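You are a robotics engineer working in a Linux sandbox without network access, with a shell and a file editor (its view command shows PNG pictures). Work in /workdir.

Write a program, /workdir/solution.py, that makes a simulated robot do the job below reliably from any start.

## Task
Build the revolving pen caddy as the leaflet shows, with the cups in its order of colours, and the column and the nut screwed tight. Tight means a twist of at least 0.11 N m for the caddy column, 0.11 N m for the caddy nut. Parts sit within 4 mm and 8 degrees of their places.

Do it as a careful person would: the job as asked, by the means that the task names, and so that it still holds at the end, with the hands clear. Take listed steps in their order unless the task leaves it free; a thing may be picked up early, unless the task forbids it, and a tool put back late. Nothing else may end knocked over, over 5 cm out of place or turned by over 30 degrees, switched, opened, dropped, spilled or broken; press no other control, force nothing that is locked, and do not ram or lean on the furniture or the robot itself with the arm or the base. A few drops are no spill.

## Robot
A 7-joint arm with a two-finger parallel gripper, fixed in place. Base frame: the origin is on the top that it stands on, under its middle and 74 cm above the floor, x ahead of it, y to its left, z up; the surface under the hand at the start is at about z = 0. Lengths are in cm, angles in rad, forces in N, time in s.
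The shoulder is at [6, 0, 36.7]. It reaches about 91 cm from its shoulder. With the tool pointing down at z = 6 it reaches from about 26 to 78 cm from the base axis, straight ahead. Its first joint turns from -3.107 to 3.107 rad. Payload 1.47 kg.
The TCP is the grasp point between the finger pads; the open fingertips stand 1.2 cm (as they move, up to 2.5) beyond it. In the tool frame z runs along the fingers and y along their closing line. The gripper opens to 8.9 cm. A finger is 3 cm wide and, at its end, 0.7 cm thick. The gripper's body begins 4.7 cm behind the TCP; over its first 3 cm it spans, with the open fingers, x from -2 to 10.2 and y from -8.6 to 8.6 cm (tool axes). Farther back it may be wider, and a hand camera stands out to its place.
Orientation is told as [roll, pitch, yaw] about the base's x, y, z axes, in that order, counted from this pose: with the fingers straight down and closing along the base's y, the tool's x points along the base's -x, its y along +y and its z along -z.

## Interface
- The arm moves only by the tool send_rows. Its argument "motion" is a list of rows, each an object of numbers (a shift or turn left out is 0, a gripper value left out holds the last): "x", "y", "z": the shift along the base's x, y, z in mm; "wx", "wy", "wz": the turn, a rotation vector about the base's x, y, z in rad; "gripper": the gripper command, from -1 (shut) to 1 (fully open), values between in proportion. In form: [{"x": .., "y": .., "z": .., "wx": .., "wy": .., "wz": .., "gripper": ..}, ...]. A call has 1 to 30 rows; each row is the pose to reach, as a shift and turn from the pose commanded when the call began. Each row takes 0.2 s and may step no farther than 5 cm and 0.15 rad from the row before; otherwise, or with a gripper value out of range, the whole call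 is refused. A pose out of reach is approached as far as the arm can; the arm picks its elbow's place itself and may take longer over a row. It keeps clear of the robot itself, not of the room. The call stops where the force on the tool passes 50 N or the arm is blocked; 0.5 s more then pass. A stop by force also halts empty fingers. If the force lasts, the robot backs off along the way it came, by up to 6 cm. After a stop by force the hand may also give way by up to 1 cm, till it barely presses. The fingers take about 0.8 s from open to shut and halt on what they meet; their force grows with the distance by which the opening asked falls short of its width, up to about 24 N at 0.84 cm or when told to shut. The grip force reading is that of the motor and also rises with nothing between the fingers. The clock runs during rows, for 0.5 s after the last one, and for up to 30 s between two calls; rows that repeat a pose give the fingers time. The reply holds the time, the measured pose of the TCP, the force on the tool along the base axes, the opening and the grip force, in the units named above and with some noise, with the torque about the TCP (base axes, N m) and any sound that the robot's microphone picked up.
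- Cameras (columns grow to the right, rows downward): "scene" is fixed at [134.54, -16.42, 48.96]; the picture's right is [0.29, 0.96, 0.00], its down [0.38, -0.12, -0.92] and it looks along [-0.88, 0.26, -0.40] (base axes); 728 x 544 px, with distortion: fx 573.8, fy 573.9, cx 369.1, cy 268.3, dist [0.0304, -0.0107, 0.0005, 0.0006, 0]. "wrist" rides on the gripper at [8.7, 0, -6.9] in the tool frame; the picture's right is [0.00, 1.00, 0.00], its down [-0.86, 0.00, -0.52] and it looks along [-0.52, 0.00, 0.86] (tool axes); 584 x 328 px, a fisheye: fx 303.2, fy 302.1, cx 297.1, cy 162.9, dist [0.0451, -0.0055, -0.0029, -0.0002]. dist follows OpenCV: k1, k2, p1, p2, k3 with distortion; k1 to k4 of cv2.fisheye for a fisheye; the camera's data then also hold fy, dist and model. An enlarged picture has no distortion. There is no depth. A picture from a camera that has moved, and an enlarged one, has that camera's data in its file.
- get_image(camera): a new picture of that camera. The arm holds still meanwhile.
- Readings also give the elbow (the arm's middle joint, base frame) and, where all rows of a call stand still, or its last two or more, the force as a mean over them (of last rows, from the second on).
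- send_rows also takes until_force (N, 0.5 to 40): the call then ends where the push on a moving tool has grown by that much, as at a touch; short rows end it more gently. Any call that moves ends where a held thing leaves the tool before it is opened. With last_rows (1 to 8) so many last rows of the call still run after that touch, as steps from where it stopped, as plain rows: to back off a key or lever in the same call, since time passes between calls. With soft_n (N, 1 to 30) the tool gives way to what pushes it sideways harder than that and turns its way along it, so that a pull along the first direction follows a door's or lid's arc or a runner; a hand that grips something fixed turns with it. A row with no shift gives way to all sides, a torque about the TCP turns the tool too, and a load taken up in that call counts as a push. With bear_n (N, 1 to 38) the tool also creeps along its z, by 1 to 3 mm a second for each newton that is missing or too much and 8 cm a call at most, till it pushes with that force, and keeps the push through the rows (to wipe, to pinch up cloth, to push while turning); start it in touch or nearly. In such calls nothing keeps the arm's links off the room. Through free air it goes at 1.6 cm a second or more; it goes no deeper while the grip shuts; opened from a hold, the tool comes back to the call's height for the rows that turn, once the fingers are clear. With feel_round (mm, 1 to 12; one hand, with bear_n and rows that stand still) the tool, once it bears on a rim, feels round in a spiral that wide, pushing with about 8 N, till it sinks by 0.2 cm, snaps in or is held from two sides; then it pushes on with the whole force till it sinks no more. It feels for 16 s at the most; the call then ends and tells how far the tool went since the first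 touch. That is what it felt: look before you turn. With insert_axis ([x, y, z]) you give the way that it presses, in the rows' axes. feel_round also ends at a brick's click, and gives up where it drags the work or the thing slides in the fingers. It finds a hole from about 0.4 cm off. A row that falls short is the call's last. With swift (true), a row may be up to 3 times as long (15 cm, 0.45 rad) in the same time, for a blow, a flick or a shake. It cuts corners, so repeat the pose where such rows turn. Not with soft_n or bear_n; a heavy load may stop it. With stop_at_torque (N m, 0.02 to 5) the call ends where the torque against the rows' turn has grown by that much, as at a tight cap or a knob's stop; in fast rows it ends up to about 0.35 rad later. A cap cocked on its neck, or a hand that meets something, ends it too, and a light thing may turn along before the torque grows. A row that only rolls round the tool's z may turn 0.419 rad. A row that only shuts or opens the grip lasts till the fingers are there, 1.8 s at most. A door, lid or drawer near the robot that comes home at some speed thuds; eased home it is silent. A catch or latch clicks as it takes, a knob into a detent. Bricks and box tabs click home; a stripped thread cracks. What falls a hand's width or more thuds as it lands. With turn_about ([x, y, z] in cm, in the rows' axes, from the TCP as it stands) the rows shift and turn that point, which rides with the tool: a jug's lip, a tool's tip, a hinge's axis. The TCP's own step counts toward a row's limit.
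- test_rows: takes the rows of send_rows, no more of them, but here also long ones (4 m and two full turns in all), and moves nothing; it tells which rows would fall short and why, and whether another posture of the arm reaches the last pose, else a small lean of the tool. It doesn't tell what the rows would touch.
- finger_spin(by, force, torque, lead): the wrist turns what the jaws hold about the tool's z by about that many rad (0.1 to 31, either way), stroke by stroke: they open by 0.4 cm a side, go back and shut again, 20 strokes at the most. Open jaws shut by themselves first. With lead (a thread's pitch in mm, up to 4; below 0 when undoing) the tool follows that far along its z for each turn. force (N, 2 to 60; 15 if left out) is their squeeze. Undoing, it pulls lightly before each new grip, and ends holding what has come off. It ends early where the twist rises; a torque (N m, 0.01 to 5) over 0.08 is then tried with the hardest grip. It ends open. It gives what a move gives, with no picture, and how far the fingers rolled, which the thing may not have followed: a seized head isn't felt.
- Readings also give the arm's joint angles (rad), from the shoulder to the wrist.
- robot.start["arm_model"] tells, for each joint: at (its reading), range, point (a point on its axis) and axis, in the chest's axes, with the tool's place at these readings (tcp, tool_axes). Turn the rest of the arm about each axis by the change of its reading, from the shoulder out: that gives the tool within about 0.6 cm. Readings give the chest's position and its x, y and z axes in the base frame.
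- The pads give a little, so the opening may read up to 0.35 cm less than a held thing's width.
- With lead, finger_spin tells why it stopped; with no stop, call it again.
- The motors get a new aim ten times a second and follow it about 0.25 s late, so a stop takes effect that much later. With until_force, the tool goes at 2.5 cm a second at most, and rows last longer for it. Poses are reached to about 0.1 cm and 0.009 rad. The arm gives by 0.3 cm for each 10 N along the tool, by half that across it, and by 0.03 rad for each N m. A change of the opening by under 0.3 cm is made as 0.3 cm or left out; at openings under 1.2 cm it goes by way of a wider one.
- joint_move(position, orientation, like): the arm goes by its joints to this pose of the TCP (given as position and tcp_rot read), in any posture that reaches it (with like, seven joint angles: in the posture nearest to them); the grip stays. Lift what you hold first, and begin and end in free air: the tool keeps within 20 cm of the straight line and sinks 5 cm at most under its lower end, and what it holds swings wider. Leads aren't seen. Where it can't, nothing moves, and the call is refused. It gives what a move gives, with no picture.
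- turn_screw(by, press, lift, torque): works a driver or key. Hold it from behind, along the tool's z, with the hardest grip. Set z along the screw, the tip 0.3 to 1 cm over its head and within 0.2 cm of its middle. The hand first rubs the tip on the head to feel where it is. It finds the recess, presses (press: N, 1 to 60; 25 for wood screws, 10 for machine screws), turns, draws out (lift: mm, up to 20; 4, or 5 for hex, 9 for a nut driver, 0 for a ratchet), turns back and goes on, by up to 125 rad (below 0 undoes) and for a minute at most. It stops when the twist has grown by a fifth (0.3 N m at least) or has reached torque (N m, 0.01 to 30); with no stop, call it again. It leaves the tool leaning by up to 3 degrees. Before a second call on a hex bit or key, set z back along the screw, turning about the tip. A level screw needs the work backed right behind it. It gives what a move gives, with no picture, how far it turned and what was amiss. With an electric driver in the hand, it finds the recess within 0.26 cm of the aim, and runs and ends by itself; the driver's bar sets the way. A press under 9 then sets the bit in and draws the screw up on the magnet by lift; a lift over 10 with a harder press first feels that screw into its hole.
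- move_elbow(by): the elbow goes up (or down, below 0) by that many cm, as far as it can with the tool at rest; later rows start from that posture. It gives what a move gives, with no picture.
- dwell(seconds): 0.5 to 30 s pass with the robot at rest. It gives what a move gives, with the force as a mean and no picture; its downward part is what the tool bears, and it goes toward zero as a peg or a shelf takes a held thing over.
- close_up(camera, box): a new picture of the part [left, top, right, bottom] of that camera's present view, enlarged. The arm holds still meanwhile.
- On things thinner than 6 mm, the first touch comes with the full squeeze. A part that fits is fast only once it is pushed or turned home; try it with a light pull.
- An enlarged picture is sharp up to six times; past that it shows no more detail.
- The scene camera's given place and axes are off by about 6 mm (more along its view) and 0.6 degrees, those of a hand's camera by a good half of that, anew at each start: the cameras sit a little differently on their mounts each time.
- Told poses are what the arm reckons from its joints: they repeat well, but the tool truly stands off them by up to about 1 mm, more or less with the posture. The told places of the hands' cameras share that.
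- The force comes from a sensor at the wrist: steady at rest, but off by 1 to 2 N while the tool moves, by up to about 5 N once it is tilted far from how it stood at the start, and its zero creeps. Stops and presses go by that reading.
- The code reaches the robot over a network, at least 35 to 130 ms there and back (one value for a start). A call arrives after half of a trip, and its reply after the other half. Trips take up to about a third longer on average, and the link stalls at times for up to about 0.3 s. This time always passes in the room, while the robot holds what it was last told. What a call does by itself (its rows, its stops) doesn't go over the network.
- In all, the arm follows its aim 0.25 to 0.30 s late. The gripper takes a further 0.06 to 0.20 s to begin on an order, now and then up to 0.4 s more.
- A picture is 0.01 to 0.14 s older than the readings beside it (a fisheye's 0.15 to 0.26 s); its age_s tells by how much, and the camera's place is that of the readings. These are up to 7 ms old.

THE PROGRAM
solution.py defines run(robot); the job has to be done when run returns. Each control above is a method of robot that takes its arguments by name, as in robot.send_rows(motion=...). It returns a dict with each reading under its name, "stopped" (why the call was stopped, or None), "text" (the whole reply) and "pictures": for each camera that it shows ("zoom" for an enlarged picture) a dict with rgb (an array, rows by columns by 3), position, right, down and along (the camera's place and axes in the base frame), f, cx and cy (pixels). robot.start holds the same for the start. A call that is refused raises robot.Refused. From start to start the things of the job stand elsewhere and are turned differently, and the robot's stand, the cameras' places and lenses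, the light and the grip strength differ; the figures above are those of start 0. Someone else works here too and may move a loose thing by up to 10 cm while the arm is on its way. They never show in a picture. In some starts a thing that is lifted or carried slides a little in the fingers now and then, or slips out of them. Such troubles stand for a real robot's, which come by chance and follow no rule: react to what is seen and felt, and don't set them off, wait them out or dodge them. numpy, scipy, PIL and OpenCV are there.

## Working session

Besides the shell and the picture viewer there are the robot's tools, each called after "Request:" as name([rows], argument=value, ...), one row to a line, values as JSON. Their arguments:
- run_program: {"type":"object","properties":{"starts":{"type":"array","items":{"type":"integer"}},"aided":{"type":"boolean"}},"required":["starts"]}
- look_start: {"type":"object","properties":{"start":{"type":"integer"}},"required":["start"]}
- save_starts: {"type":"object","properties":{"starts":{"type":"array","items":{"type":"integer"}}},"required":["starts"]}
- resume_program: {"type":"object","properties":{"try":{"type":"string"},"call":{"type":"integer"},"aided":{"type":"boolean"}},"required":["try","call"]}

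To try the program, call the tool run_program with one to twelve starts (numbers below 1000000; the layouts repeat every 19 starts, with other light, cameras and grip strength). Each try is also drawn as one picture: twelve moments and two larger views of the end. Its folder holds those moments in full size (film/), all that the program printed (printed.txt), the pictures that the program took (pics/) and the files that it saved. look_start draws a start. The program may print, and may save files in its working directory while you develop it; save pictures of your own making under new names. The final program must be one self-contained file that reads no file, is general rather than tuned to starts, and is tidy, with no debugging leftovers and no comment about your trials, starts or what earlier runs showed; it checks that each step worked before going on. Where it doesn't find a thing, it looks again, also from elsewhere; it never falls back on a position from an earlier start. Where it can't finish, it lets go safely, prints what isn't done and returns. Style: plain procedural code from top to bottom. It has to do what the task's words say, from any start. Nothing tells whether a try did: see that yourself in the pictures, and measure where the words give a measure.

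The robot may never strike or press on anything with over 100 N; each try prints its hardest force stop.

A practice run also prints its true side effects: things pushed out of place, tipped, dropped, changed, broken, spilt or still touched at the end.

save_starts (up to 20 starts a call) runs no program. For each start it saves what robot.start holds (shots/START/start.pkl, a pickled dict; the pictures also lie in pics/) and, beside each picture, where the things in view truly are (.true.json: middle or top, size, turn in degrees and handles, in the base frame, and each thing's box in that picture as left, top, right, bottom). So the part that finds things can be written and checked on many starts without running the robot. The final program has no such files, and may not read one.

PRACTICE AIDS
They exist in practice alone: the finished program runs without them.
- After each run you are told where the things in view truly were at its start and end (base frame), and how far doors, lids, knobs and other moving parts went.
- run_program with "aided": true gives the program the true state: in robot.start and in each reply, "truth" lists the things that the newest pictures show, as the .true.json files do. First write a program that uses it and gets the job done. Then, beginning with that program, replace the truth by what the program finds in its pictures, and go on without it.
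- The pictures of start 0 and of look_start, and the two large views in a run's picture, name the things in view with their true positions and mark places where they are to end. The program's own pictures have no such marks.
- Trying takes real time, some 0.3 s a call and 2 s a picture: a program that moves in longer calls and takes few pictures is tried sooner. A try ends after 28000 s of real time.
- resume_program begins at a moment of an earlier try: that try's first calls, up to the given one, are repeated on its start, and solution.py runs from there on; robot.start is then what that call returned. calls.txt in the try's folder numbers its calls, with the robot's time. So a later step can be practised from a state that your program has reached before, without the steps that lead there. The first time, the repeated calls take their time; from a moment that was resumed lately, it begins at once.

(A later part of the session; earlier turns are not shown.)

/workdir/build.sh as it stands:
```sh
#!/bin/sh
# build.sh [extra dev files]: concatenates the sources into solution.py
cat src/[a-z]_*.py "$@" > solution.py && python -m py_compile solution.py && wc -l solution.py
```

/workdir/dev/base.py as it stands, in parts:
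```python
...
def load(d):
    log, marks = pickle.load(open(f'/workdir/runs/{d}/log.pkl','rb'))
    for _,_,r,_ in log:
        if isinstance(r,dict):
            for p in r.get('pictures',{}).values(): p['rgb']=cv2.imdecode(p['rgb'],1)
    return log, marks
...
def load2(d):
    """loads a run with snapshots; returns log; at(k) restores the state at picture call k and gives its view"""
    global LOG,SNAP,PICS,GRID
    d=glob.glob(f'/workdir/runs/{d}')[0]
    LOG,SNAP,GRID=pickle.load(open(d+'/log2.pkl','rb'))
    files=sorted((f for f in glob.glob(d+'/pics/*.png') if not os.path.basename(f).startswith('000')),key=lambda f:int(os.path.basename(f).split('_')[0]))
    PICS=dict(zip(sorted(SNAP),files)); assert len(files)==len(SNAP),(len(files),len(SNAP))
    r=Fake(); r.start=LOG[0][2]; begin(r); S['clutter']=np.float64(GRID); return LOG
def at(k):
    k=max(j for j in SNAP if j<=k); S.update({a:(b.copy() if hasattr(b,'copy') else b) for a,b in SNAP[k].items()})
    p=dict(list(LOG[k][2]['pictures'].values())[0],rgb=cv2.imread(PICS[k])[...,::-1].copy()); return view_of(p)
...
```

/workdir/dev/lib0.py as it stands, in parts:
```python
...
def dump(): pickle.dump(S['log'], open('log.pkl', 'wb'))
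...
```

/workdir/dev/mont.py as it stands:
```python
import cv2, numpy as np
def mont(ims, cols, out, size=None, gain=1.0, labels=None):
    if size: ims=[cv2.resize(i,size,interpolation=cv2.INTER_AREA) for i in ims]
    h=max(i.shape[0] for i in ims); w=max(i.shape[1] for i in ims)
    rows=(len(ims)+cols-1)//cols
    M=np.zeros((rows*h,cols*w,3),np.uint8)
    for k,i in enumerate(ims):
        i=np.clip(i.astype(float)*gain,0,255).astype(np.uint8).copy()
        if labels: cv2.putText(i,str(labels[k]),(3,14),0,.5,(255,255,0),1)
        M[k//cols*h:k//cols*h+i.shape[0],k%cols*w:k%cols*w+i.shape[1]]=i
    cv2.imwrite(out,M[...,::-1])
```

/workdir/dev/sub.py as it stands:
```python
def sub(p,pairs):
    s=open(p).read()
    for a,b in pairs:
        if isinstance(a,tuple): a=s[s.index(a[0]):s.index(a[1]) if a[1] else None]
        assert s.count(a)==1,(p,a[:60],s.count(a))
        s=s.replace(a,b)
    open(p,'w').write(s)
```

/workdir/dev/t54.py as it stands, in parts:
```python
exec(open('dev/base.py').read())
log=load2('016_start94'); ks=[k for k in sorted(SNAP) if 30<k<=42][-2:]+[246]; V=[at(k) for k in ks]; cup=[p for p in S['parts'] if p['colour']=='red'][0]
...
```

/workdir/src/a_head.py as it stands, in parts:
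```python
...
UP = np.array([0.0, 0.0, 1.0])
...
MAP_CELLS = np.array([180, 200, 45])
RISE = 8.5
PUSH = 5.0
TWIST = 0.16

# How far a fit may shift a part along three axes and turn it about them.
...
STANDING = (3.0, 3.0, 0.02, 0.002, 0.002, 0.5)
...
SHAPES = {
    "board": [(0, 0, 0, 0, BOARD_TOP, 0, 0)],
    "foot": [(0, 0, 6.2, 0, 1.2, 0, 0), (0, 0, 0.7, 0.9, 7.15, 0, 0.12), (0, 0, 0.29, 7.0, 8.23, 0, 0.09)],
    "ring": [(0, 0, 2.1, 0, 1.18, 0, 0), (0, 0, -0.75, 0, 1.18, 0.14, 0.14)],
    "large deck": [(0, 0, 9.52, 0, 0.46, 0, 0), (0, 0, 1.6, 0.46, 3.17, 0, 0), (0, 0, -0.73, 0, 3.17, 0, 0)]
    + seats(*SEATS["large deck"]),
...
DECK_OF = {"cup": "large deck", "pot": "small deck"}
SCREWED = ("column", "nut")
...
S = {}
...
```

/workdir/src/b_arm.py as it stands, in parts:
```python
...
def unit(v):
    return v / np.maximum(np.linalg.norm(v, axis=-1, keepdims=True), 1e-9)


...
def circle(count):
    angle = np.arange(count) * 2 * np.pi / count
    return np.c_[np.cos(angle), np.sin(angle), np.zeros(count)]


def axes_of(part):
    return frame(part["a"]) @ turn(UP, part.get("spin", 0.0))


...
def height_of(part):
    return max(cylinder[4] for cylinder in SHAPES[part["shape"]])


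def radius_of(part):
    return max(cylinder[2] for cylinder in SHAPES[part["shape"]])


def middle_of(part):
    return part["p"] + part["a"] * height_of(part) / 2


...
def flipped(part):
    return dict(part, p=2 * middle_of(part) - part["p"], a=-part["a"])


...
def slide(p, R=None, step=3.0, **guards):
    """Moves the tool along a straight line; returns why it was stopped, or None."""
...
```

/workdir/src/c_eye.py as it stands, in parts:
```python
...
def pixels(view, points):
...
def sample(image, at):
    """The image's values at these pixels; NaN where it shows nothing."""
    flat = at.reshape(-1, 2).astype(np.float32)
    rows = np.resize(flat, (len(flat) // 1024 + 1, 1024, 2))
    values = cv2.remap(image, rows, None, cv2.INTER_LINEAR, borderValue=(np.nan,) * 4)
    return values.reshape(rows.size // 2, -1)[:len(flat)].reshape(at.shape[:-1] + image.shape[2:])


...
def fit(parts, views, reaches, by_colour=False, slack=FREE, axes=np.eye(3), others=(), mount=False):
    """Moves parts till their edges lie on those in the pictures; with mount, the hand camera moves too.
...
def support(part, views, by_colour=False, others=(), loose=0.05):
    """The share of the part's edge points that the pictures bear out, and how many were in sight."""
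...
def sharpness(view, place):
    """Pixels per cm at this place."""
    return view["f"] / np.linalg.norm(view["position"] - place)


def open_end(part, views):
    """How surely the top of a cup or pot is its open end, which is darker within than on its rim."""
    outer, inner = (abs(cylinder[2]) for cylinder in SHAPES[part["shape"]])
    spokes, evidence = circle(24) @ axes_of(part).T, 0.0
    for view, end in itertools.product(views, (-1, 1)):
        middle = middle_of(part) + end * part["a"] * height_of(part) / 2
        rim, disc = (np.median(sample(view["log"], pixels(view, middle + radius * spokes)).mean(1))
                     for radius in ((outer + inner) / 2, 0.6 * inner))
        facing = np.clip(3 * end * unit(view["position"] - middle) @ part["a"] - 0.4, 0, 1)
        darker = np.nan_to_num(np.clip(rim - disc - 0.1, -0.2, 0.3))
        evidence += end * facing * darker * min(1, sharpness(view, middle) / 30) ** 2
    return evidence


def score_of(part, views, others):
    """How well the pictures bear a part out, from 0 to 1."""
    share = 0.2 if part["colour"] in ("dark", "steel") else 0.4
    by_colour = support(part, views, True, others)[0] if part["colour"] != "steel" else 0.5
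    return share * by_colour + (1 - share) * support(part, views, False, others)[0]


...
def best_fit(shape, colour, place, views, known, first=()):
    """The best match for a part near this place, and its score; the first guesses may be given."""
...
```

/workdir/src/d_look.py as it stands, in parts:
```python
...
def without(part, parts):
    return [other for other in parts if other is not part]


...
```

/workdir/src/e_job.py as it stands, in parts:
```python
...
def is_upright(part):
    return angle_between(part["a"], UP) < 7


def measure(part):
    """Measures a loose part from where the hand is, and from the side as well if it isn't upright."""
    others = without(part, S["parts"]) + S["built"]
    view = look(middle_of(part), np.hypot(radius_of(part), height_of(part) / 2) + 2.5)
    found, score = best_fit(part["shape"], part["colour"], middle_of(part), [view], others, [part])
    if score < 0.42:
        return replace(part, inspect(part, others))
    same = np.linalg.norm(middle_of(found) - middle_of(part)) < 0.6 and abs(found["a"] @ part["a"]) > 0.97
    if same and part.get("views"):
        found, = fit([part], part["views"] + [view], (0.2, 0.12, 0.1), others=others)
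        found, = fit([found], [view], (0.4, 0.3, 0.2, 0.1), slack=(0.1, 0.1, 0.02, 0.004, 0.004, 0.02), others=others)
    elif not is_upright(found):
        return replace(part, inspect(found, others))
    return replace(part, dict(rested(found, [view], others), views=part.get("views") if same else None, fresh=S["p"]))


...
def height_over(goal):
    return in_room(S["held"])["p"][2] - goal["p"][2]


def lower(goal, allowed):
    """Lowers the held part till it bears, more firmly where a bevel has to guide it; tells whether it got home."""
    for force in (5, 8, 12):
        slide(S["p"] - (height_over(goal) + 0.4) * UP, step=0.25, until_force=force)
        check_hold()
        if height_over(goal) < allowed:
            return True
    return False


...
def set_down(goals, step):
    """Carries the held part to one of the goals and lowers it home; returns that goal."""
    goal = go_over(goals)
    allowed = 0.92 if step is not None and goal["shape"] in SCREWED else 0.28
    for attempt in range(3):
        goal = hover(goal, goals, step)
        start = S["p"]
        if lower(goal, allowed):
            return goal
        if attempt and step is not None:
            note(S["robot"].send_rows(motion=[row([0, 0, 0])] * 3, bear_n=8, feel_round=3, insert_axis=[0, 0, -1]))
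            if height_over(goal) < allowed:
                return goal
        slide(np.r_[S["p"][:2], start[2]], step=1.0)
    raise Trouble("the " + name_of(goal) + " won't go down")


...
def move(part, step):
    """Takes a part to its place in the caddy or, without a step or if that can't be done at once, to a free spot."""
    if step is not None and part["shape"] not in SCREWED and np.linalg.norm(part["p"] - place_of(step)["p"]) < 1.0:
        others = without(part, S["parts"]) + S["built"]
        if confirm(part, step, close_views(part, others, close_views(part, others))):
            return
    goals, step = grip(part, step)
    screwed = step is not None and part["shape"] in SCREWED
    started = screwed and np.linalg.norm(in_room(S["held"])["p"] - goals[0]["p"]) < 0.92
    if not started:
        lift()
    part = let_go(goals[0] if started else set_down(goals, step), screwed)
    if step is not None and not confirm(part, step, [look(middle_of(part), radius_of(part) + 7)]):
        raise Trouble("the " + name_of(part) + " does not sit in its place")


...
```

View /workdir/dev/a.png

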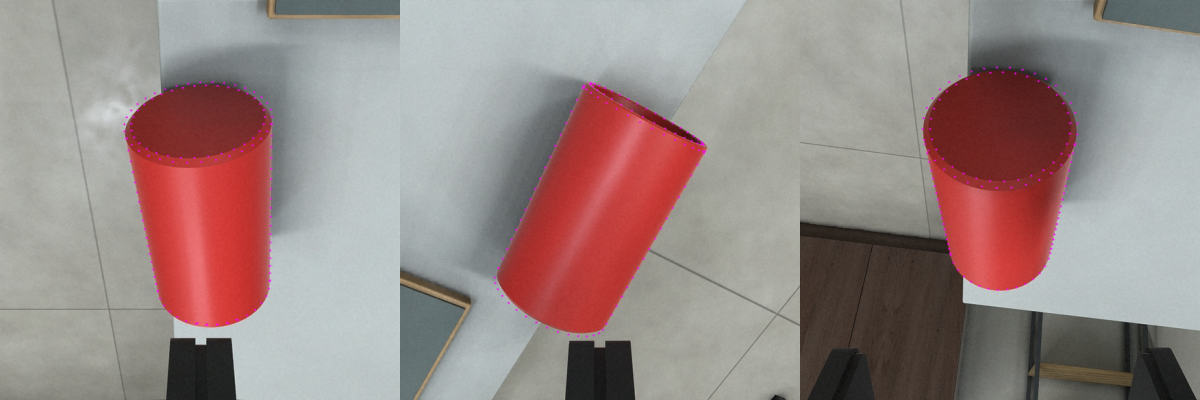

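```bash
cd /workdir && cat > dev/t55.py <<'E'
exec(open('dev/base.py').read())
rows=[]
for d in sorted(glob.glob('runs/01[1-46]_*')):
    if not os.path.exists(d+'/log2.pkl'): continue
    run=os.path.basename(d); log=load2(run); ks=sorted(SNAP)
    for line in open(d+'/events.txt'):
        w=line.split()
        if len(w)<4 or w[1] not in('inspect','measure') or not('cup' in w[2:4] or w[2]=='pot') or 'None' in line: continue
        import re
        m=re.findall(r'p\[([^\]]*)\] t(\d+)',line)[-1]; p=np.array(m[0].split(),float); t=int(m[1]); k=int(w[0])
        if t<50 and np.random.default_rng(k).random()>.12: continue
        nxt=[j for j in ks if j>k]
        cand=[q for j in nxt[:6] for q in SNAP[j]['parts'] if np.linalg.norm(q['p']-p)<.03]
        if not cand: continue
        part=cand[0]
        if run=='016_start94' and k<250 and part['colour']=='red': part=flipped(part)
        for j in [j for j in ks if j<=k][-2 if w[1]=='inspect' else -1:]:
            v=at(j); v.pop('rgb') if 0 else None
            for end in(-1,1):
                mid=middle_of(part)+end*part['a']*height_of(part)/2; f=end*unit(v['position']-mid)@part['a']
                if f<.15: continue
                r=radius_of(part); e1=unit(np.cross(part['a'],v['position']-mid)); e2=np.cross(part['a'],e1)
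                g=np.linspace(-1.15,1.15,47)*r; P=mid+g[None,:,None]*e1+g[:,None,None]*e2
                im=sample(v['log'],pixels(v,P))
                if np.isnan(im).mean()<.1: rows.append((run[9:],part['shape'],t,end,f,sharpness(v,mid),im))
pickle.dump(rows,open('/tmp/ends.pkl','wb')); print(len(rows))
E
timeout 570 python dev/t55.py && cat > dev/t56.py <<'E'
exec(open('dev/base.py').read())
rows=pickle.load(open('/tmp/ends.pkl','rb')); g=np.linspace(-1.15,1.15,47); rr=np.hypot(*np.meshgrid(g,g))
im=np.full((420,1260,3),255,np.uint8)
for run,sh,t,end,f,s,I in rows:
    L=I.mean(2); inner=abs(SHAPES[sh][1][2])/SHAPES[sh][0][2]
    rim=np.nanmedian(L[abs(rr-(1+inner)/2)<.035]); disc=L[rr<.8*inner]; ring=np.nanmedian(L[abs(rr-.6*inner)<.03])
    F=(rim-ring, np.subtract(*np.nanpercentile(disc,[92,8])), rim-np.nanpercentile(disc,15))
    for k,x in enumerate(F): cv2.circle(im,(int(k*420+10+400*f),int(340-330*x)),3 if t>50 else 2,(255,0,0) if end<0 else (0,0,255) if sh=='cup' else (0,160,160),-1)
for y in np.arange(0,1.01,.1): cv2.line(im,(0,int(340-330*y)),(1260,int(340-330*y)),(0,0,0) if y==0 else (210,210,210),1)
cv2.imwrite('dev/a.png',im[...,::-1])
E
python dev/t56.py
```

```text
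243
```

View /workdir/dev/a.png

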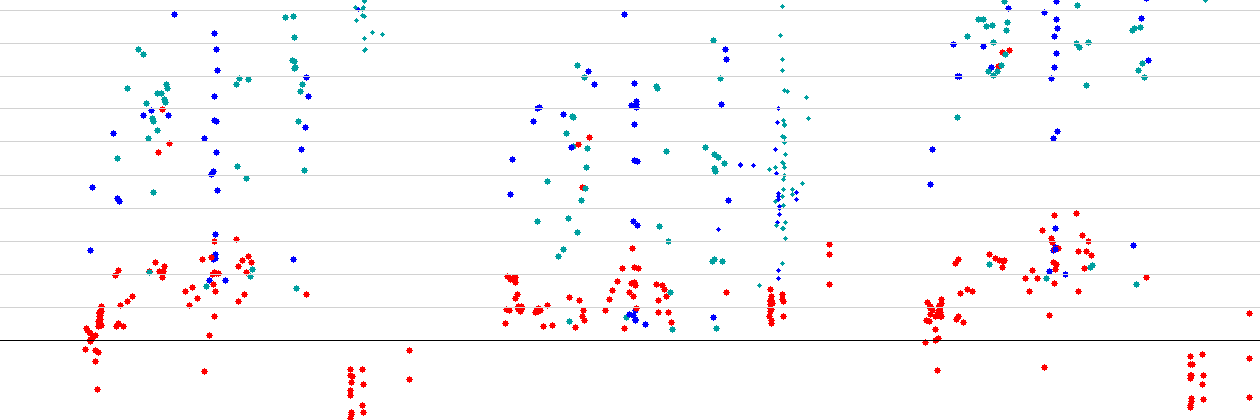

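```bash
cd /workdir && cat >> dev/t56.py <<'E'
ims=[];labs=[]
for run,sh,t,end,f,s,I in rows:
    L=I.mean(2); inner=abs(SHAPES[sh][1][2])/SHAPES[sh][0][2]
    x=np.nanmedian(L[abs(rr-(1+inner)/2)<.035])-np.nanpercentile(L[rr<.8*inner],15)
    if (x>.5)!=(end>0) or .36<x<.62: ims.append(np.uint8(np.clip(np.nan_to_num(np.exp(I)-12)*1.5,0,255))); labs.append('%s %d %.2f'%(run,end,x))
mont(ims,10,'dev/a.png',size=(120,120),labels=labs); print(np.percentile([r[5] for r in rows],[0,10,50,100]))
E
python dev/t56.py
```

```text
[37.44 40.11 44.38 66.34]
```

View /workdir/dev/a.png

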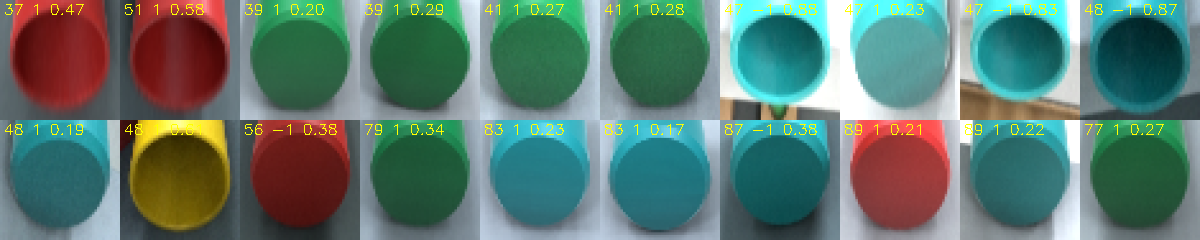

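```bash
cd /workdir && cat > /tmp/ed.py <<'E'
import sys; sys.path.insert(0,'/workdir/dev')
from sub import sub
sub('src/c_eye.py',[
(('def open_end(part, views):','def score_of('),'''def open_end(part, views):
    """How surely the top of a cup or pot is its open end, which is much darker within than on its rim."""
    outer, inner = (abs(cylinder[2]) for cylinder in SHAPES[part["shape"]])
    radii = np.array([(outer + inner) / 2, 0.35 * inner, 0.6 * inner, 0.75 * inner])
    rings, evidence = radii[:, None, None] * (circle(24) @ axes_of(part).T), 0.0
    for view, end in itertools.product(views, (-1, 1)):
        middle = middle_of(part) + end * part["a"] * height_of(part) / 2
        light = sample(view["log"], pixels(view, middle + rings)).mean(2)
        sharp = min(1, sharpness(view, middle) / 30) ** 2
        darker = np.median(light[0]) - np.percentile(light[1:], 15) - 0.1 - 0.38 * sharp
        facing = np.clip(3 * end * unit(view["position"] - middle) @ part["a"] - 0.4, 0, 1)
        evidence += end * facing * sharp * np.nan_to_num(np.clip(darker, -0.2, 0.3))
    return evidence


'''),
])
sub('src/e_job.py',[
('''def measure(part):
''','''def refit_neighbours(part, view):
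    """Corrects the places of the parts that stand next to this one."""
    for other in without(part, S["parts"]):
        if is_upright(other) and np.linalg.norm(other["p"] - part["p"]) < 9:
            rest = without(other, S["parts"]) + S["built"]
            found, = fit([other], [view], (0.6, 0.4, 0.3, 0.2, 0.12), slack=STANDING, others=rest)
            borne, count = support(found, [view], others=rest)
            if borne > 0.55 and count > 40:
                other["p"] = found["p"]


def measure(part):
'''),
('''    found, score = best_fit(part["shape"], part["colour"], middle_of(part), [view], others, [part])
    if score < 0.42:
''','''    refit_neighbours(part, view)
    found, score = best_fit(part["shape"], part["colour"], middle_of(part), [view], others, [part])
    if score < 0.42:
'''),
('''    """Lowers the held part till it bears, more firmly where a bevel has to guide it; tells whether it got home."""
    for force in (5, 8, 12):
        slide(S["p"] - (height_over(goal) + 0.4) * UP, step=0.25, until_force=force)
''','''    """Lowers the held part till it bears, more firmly where a bevel has to guide it; tells whether it got home.

    The last bit of the way is the slowest."""
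    for force in (5, 8, 12):
        first = height_over(goal) - allowed - 0.2
        if first < 0.3 or not slide(S["p"] - first * UP, step=0.25, until_force=force):
            slide(S["p"] - (height_over(goal) + 0.4) * UP, step=0.1, until_force=force)
'''),
('''    allowed = 0.92 if step is not None and goal["shape"] in SCREWED else 0.28
''','''    allowed = 0.28 if step is None or goal["shape"] in DECK_OF else THREAD if goal["shape"] in SCREWED else 0.6
'''),
('''goals[0]["p"]) < 0.92''','''goals[0]["p"]) < THREAD'''),
])
sub('src/a_head.py',[
('''RISE = 8.5
PUSH = 5.0
TWIST = 0.16
''','''
# How far the hand lifts a part and pushes one clear, how high a screwed part stands as its thread takes, and its twist.
RISE = 8.5
PUSH = 5.0
THREAD = 0.92
TWIST = 0.16
'''),
])
E
python /tmp/ed.py && ./build.sh && awk 'length>120 {print FILENAME": "FNR": "length}' src/*.py; cat > dev/t57.py <<'E'
exec(open('dev/base.py').read())
import re
for d in sys.argv[1:]:
    run=os.path.basename(d); log=load2(run); ks=sorted(SNAP); out=[]
    V=[at(k) for k in [k for k in ks if log[k][0]=='get_image'][:7]]; at([k for k in ks if SNAP[k]['parts']][0])
    ups=[]
    for p in S['parts']:
        if p['shape'] in DECK_OF and p['a'][2]>.8: ups.append(open_end(p,sorted(V,key=lambda v:-sharpness(v,p['p']))[:4])+.03)
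    nb=[]
    for line in open(d+'/events.txt'):
        w=line.split()
        if len(w)<4 or 'None' in line or w[1] not in('inspect','measure'): continue
        m=re.findall(r'p\[([^\]]*)\] t(\d+)',line)[-1]; p=np.array(m[0].split(),float); t=int(m[1]); k=int(w[0])
        if w[1]=='measure':
            v=at(k); part=min(S['parts'],key=lambda q:np.linalg.norm(q['p']-p)); S['parts']=[part]+[dict(q) for q in without(part,S['parts'])]; P=[q['p'] for q in S['parts']]
            refit_neighbours(part,v); nb+=['%.1f'%np.linalg.norm(q['p']-a) for q,a in zip(S['parts'],P) if q['p'] is not a]
        if w[1]!='inspect' or not('cup' in w[2:4] or w[2]=='pot') or t<50: continue
        cand=[q for j in [j for j in ks if j>k][:6] for q in SNAP[j]['parts'] if np.linalg.norm(q['p']-p)<.03]
        if cand: out.append('%s%d:%.2f'%(cand[0]['colour'][0],t,open_end(cand[0],[at(j) for j in [j for j in ks if j<=k][-2:]])))
    print(run[9:],'up %.3f'%min(ups),*out,'| nb',*nb[:8])
E
(python dev/t57.py runs/014_start{79,83,85,86,87,89} > /tmp/a.txt 2>&1 & python dev/t57.py runs/016_start{77,80,92,94} runs/013_start{47,56} > /tmp/b.txt 2>&1; wait); cat /tmp/a.txt /tmp/b.txt | cut -c1-200
```

```text
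1928 solution.py
79 up 0.049 g90:-0.16 g180:0.40 g90:0.45 | nb 0.1 0.2 0.2 0.1 0.1 0.1 0.2 0.2
83 up 0.063 t90:-0.20 t180:0.40 t90:0.48 | nb 0.1 0.1 0.1 0.1 0.1 0.1 0.1 0.1
85 up 0.030 t90:0.35 t90:0.39 | nb 0.4 0.4
86 up 0.055 t90:0.38 | nb 0.2 0.2 0.1 0.0 0.0 0.0
87 up 0.050 t91:0.40 t90:0.41 | nb 0.2
89 up 0.030 r91:-0.20 t90:-0.20 r180:0.40 r90:0.50 t180:0.40 t90:0.50 | nb 0.1 0.2
77 up 0.048 g90:-0.18 g180:0.40 g90:0.29 | nb 0.3 0.3 0.2 0.3 0.0
80 up 0.052 o90:0.49 o90:0.44 | nb 0.1 0.1 0.1 0.1 0.0
92 up 0.042 | nb 0.0 0.1 0.0 0.2 0.2 0.2
94 up 0.047 r90:-0.20 r180:0.40 r90:0.46 | nb 0.1 0.1 0.2 0.1 0.2 0.2
47 up 0.050 t90:0.40 t91:-0.37 t90:0.50 t90:0.50 | nb 0.1 0.1 0.0 0.2 0.1
56 up 0.047 r90:0.18 r90:0.38 | nb 0.1 0.1 0.1 0.1 0.1 0.1 0.1 0.2
```

```bash
cd /workdir && for s in runs/016_* runs/013_start{39,44,47,52,56,74}; do grep -E "lower (column|nut).* (0\.[3-9][0-9]) True|screw_down|is_seated (column|nut)" $s/events.txt | awk '/lower/{printf "%s %s>",$3,$4} /screw_down/{printf "%s ",$4} /is_seated/{printf "(%s) ",$NF}'; echo; done | tr -d ']' | cut -c1-120; python - <<'E'
import pickle,glob
for f in sorted(glob.glob('runs/016_*/log2.pkl')):
    LOG,SNAP,G=pickle.load(open(f,'rb')); print(f[14:16],[round(r['fingers rolled']) for n,kw,r,_ in LOG if n=='finger_spin'],end=' ')
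E
```

```text
column 0.45>-0.03 (-0.01) nut 0.53>0.02 (-0.14) 
column 0.39>0.14 (-0.01) nut 0.58>-0.12 (-0.11) 
column 0.63>0.41 (0.01) nut 0.60>0.03 (-0.08) 
column 0.38>-0.12 (0.01) nut 0.82>0.12 (-0.17) 
column 0.38>0.05 (-0.02) nut 0.78>-0.05 (-0.12) 
column 0.35>-0.09 (0.03) nut 0.57>-0.04 (-0.11) 
column 0.80>0.27 (0.02) nut 0.62>0.02 () 
column 0.42>0.03 (0.03) nut 0.79>0.02 (-0.13) 
column 0.43>-0.02 (0.03) nut 0.59>-0.15 (-0.11) 
column 0.39>0.02 (0.01) nut 0.57>-0.07 (-0.11) 
column 0.33>-0.11 (-0.01) nut 0.80>0.27 (-0.02) 
column 0.39>-0.08 (-0.01) nut 0.51>-0.14 (-0.16) 
column 0.40>0.15 (0.03) nut 0.67>0.08 (-0.09) 
column 0.86>0.55 0.11 (0.01) nut 0.59>0.15 (-0.08) 
column 0.39>0.06 (0.03) nut 0.58>-0.13 () 
column 0.33>-0.02 (0.01) nut 0.57>-0.04 (-0.13) 
column 0.40>0.19 (0.03) nut 0.64>0.03 () 
77 [18, 6, 19, 17, 4] 80 [19, 6, 19, 17, 4] 82 [16, 9, 20, 16, 2] 84 [19, 5, 17, 16, 7] 88 [18, 6, 19, 16, 8] 91 [19, 6, 20, 16, 7] 92 [20, 9, 19, 17, 4] 93 [18, 7, 18, 16, 8] 94 [18, 6, 19, 17, 4] 95 [17, 8, 17, 16, 7] 97 [19, 6, 17, 16, 8] 
```

```bash
cd /workdir && ls && ./build.sh && wc -l solution.py && python -c "import ast;ast.parse(open('solution.py').read())" && ls runs | tail -30
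```

```text
__pycache__
build.sh
dev
maps
pics
runs
shots
solution.py
src
start0
1928 solution.py
1928 solution.py
013_start44
013_start47
013_start48
013_start52
013_start56
013_start57
013_start70
013_start74
014_start76
014_start78
014_start79
014_start81
014_start83
014_start85
014_start86
014_start87
014_start89
014_start90
015_start76
016_start77
016_start80
016_start82
016_start84
016_start88
016_start91
016_start92
016_start93
016_start94
016_start95
016_start97
```

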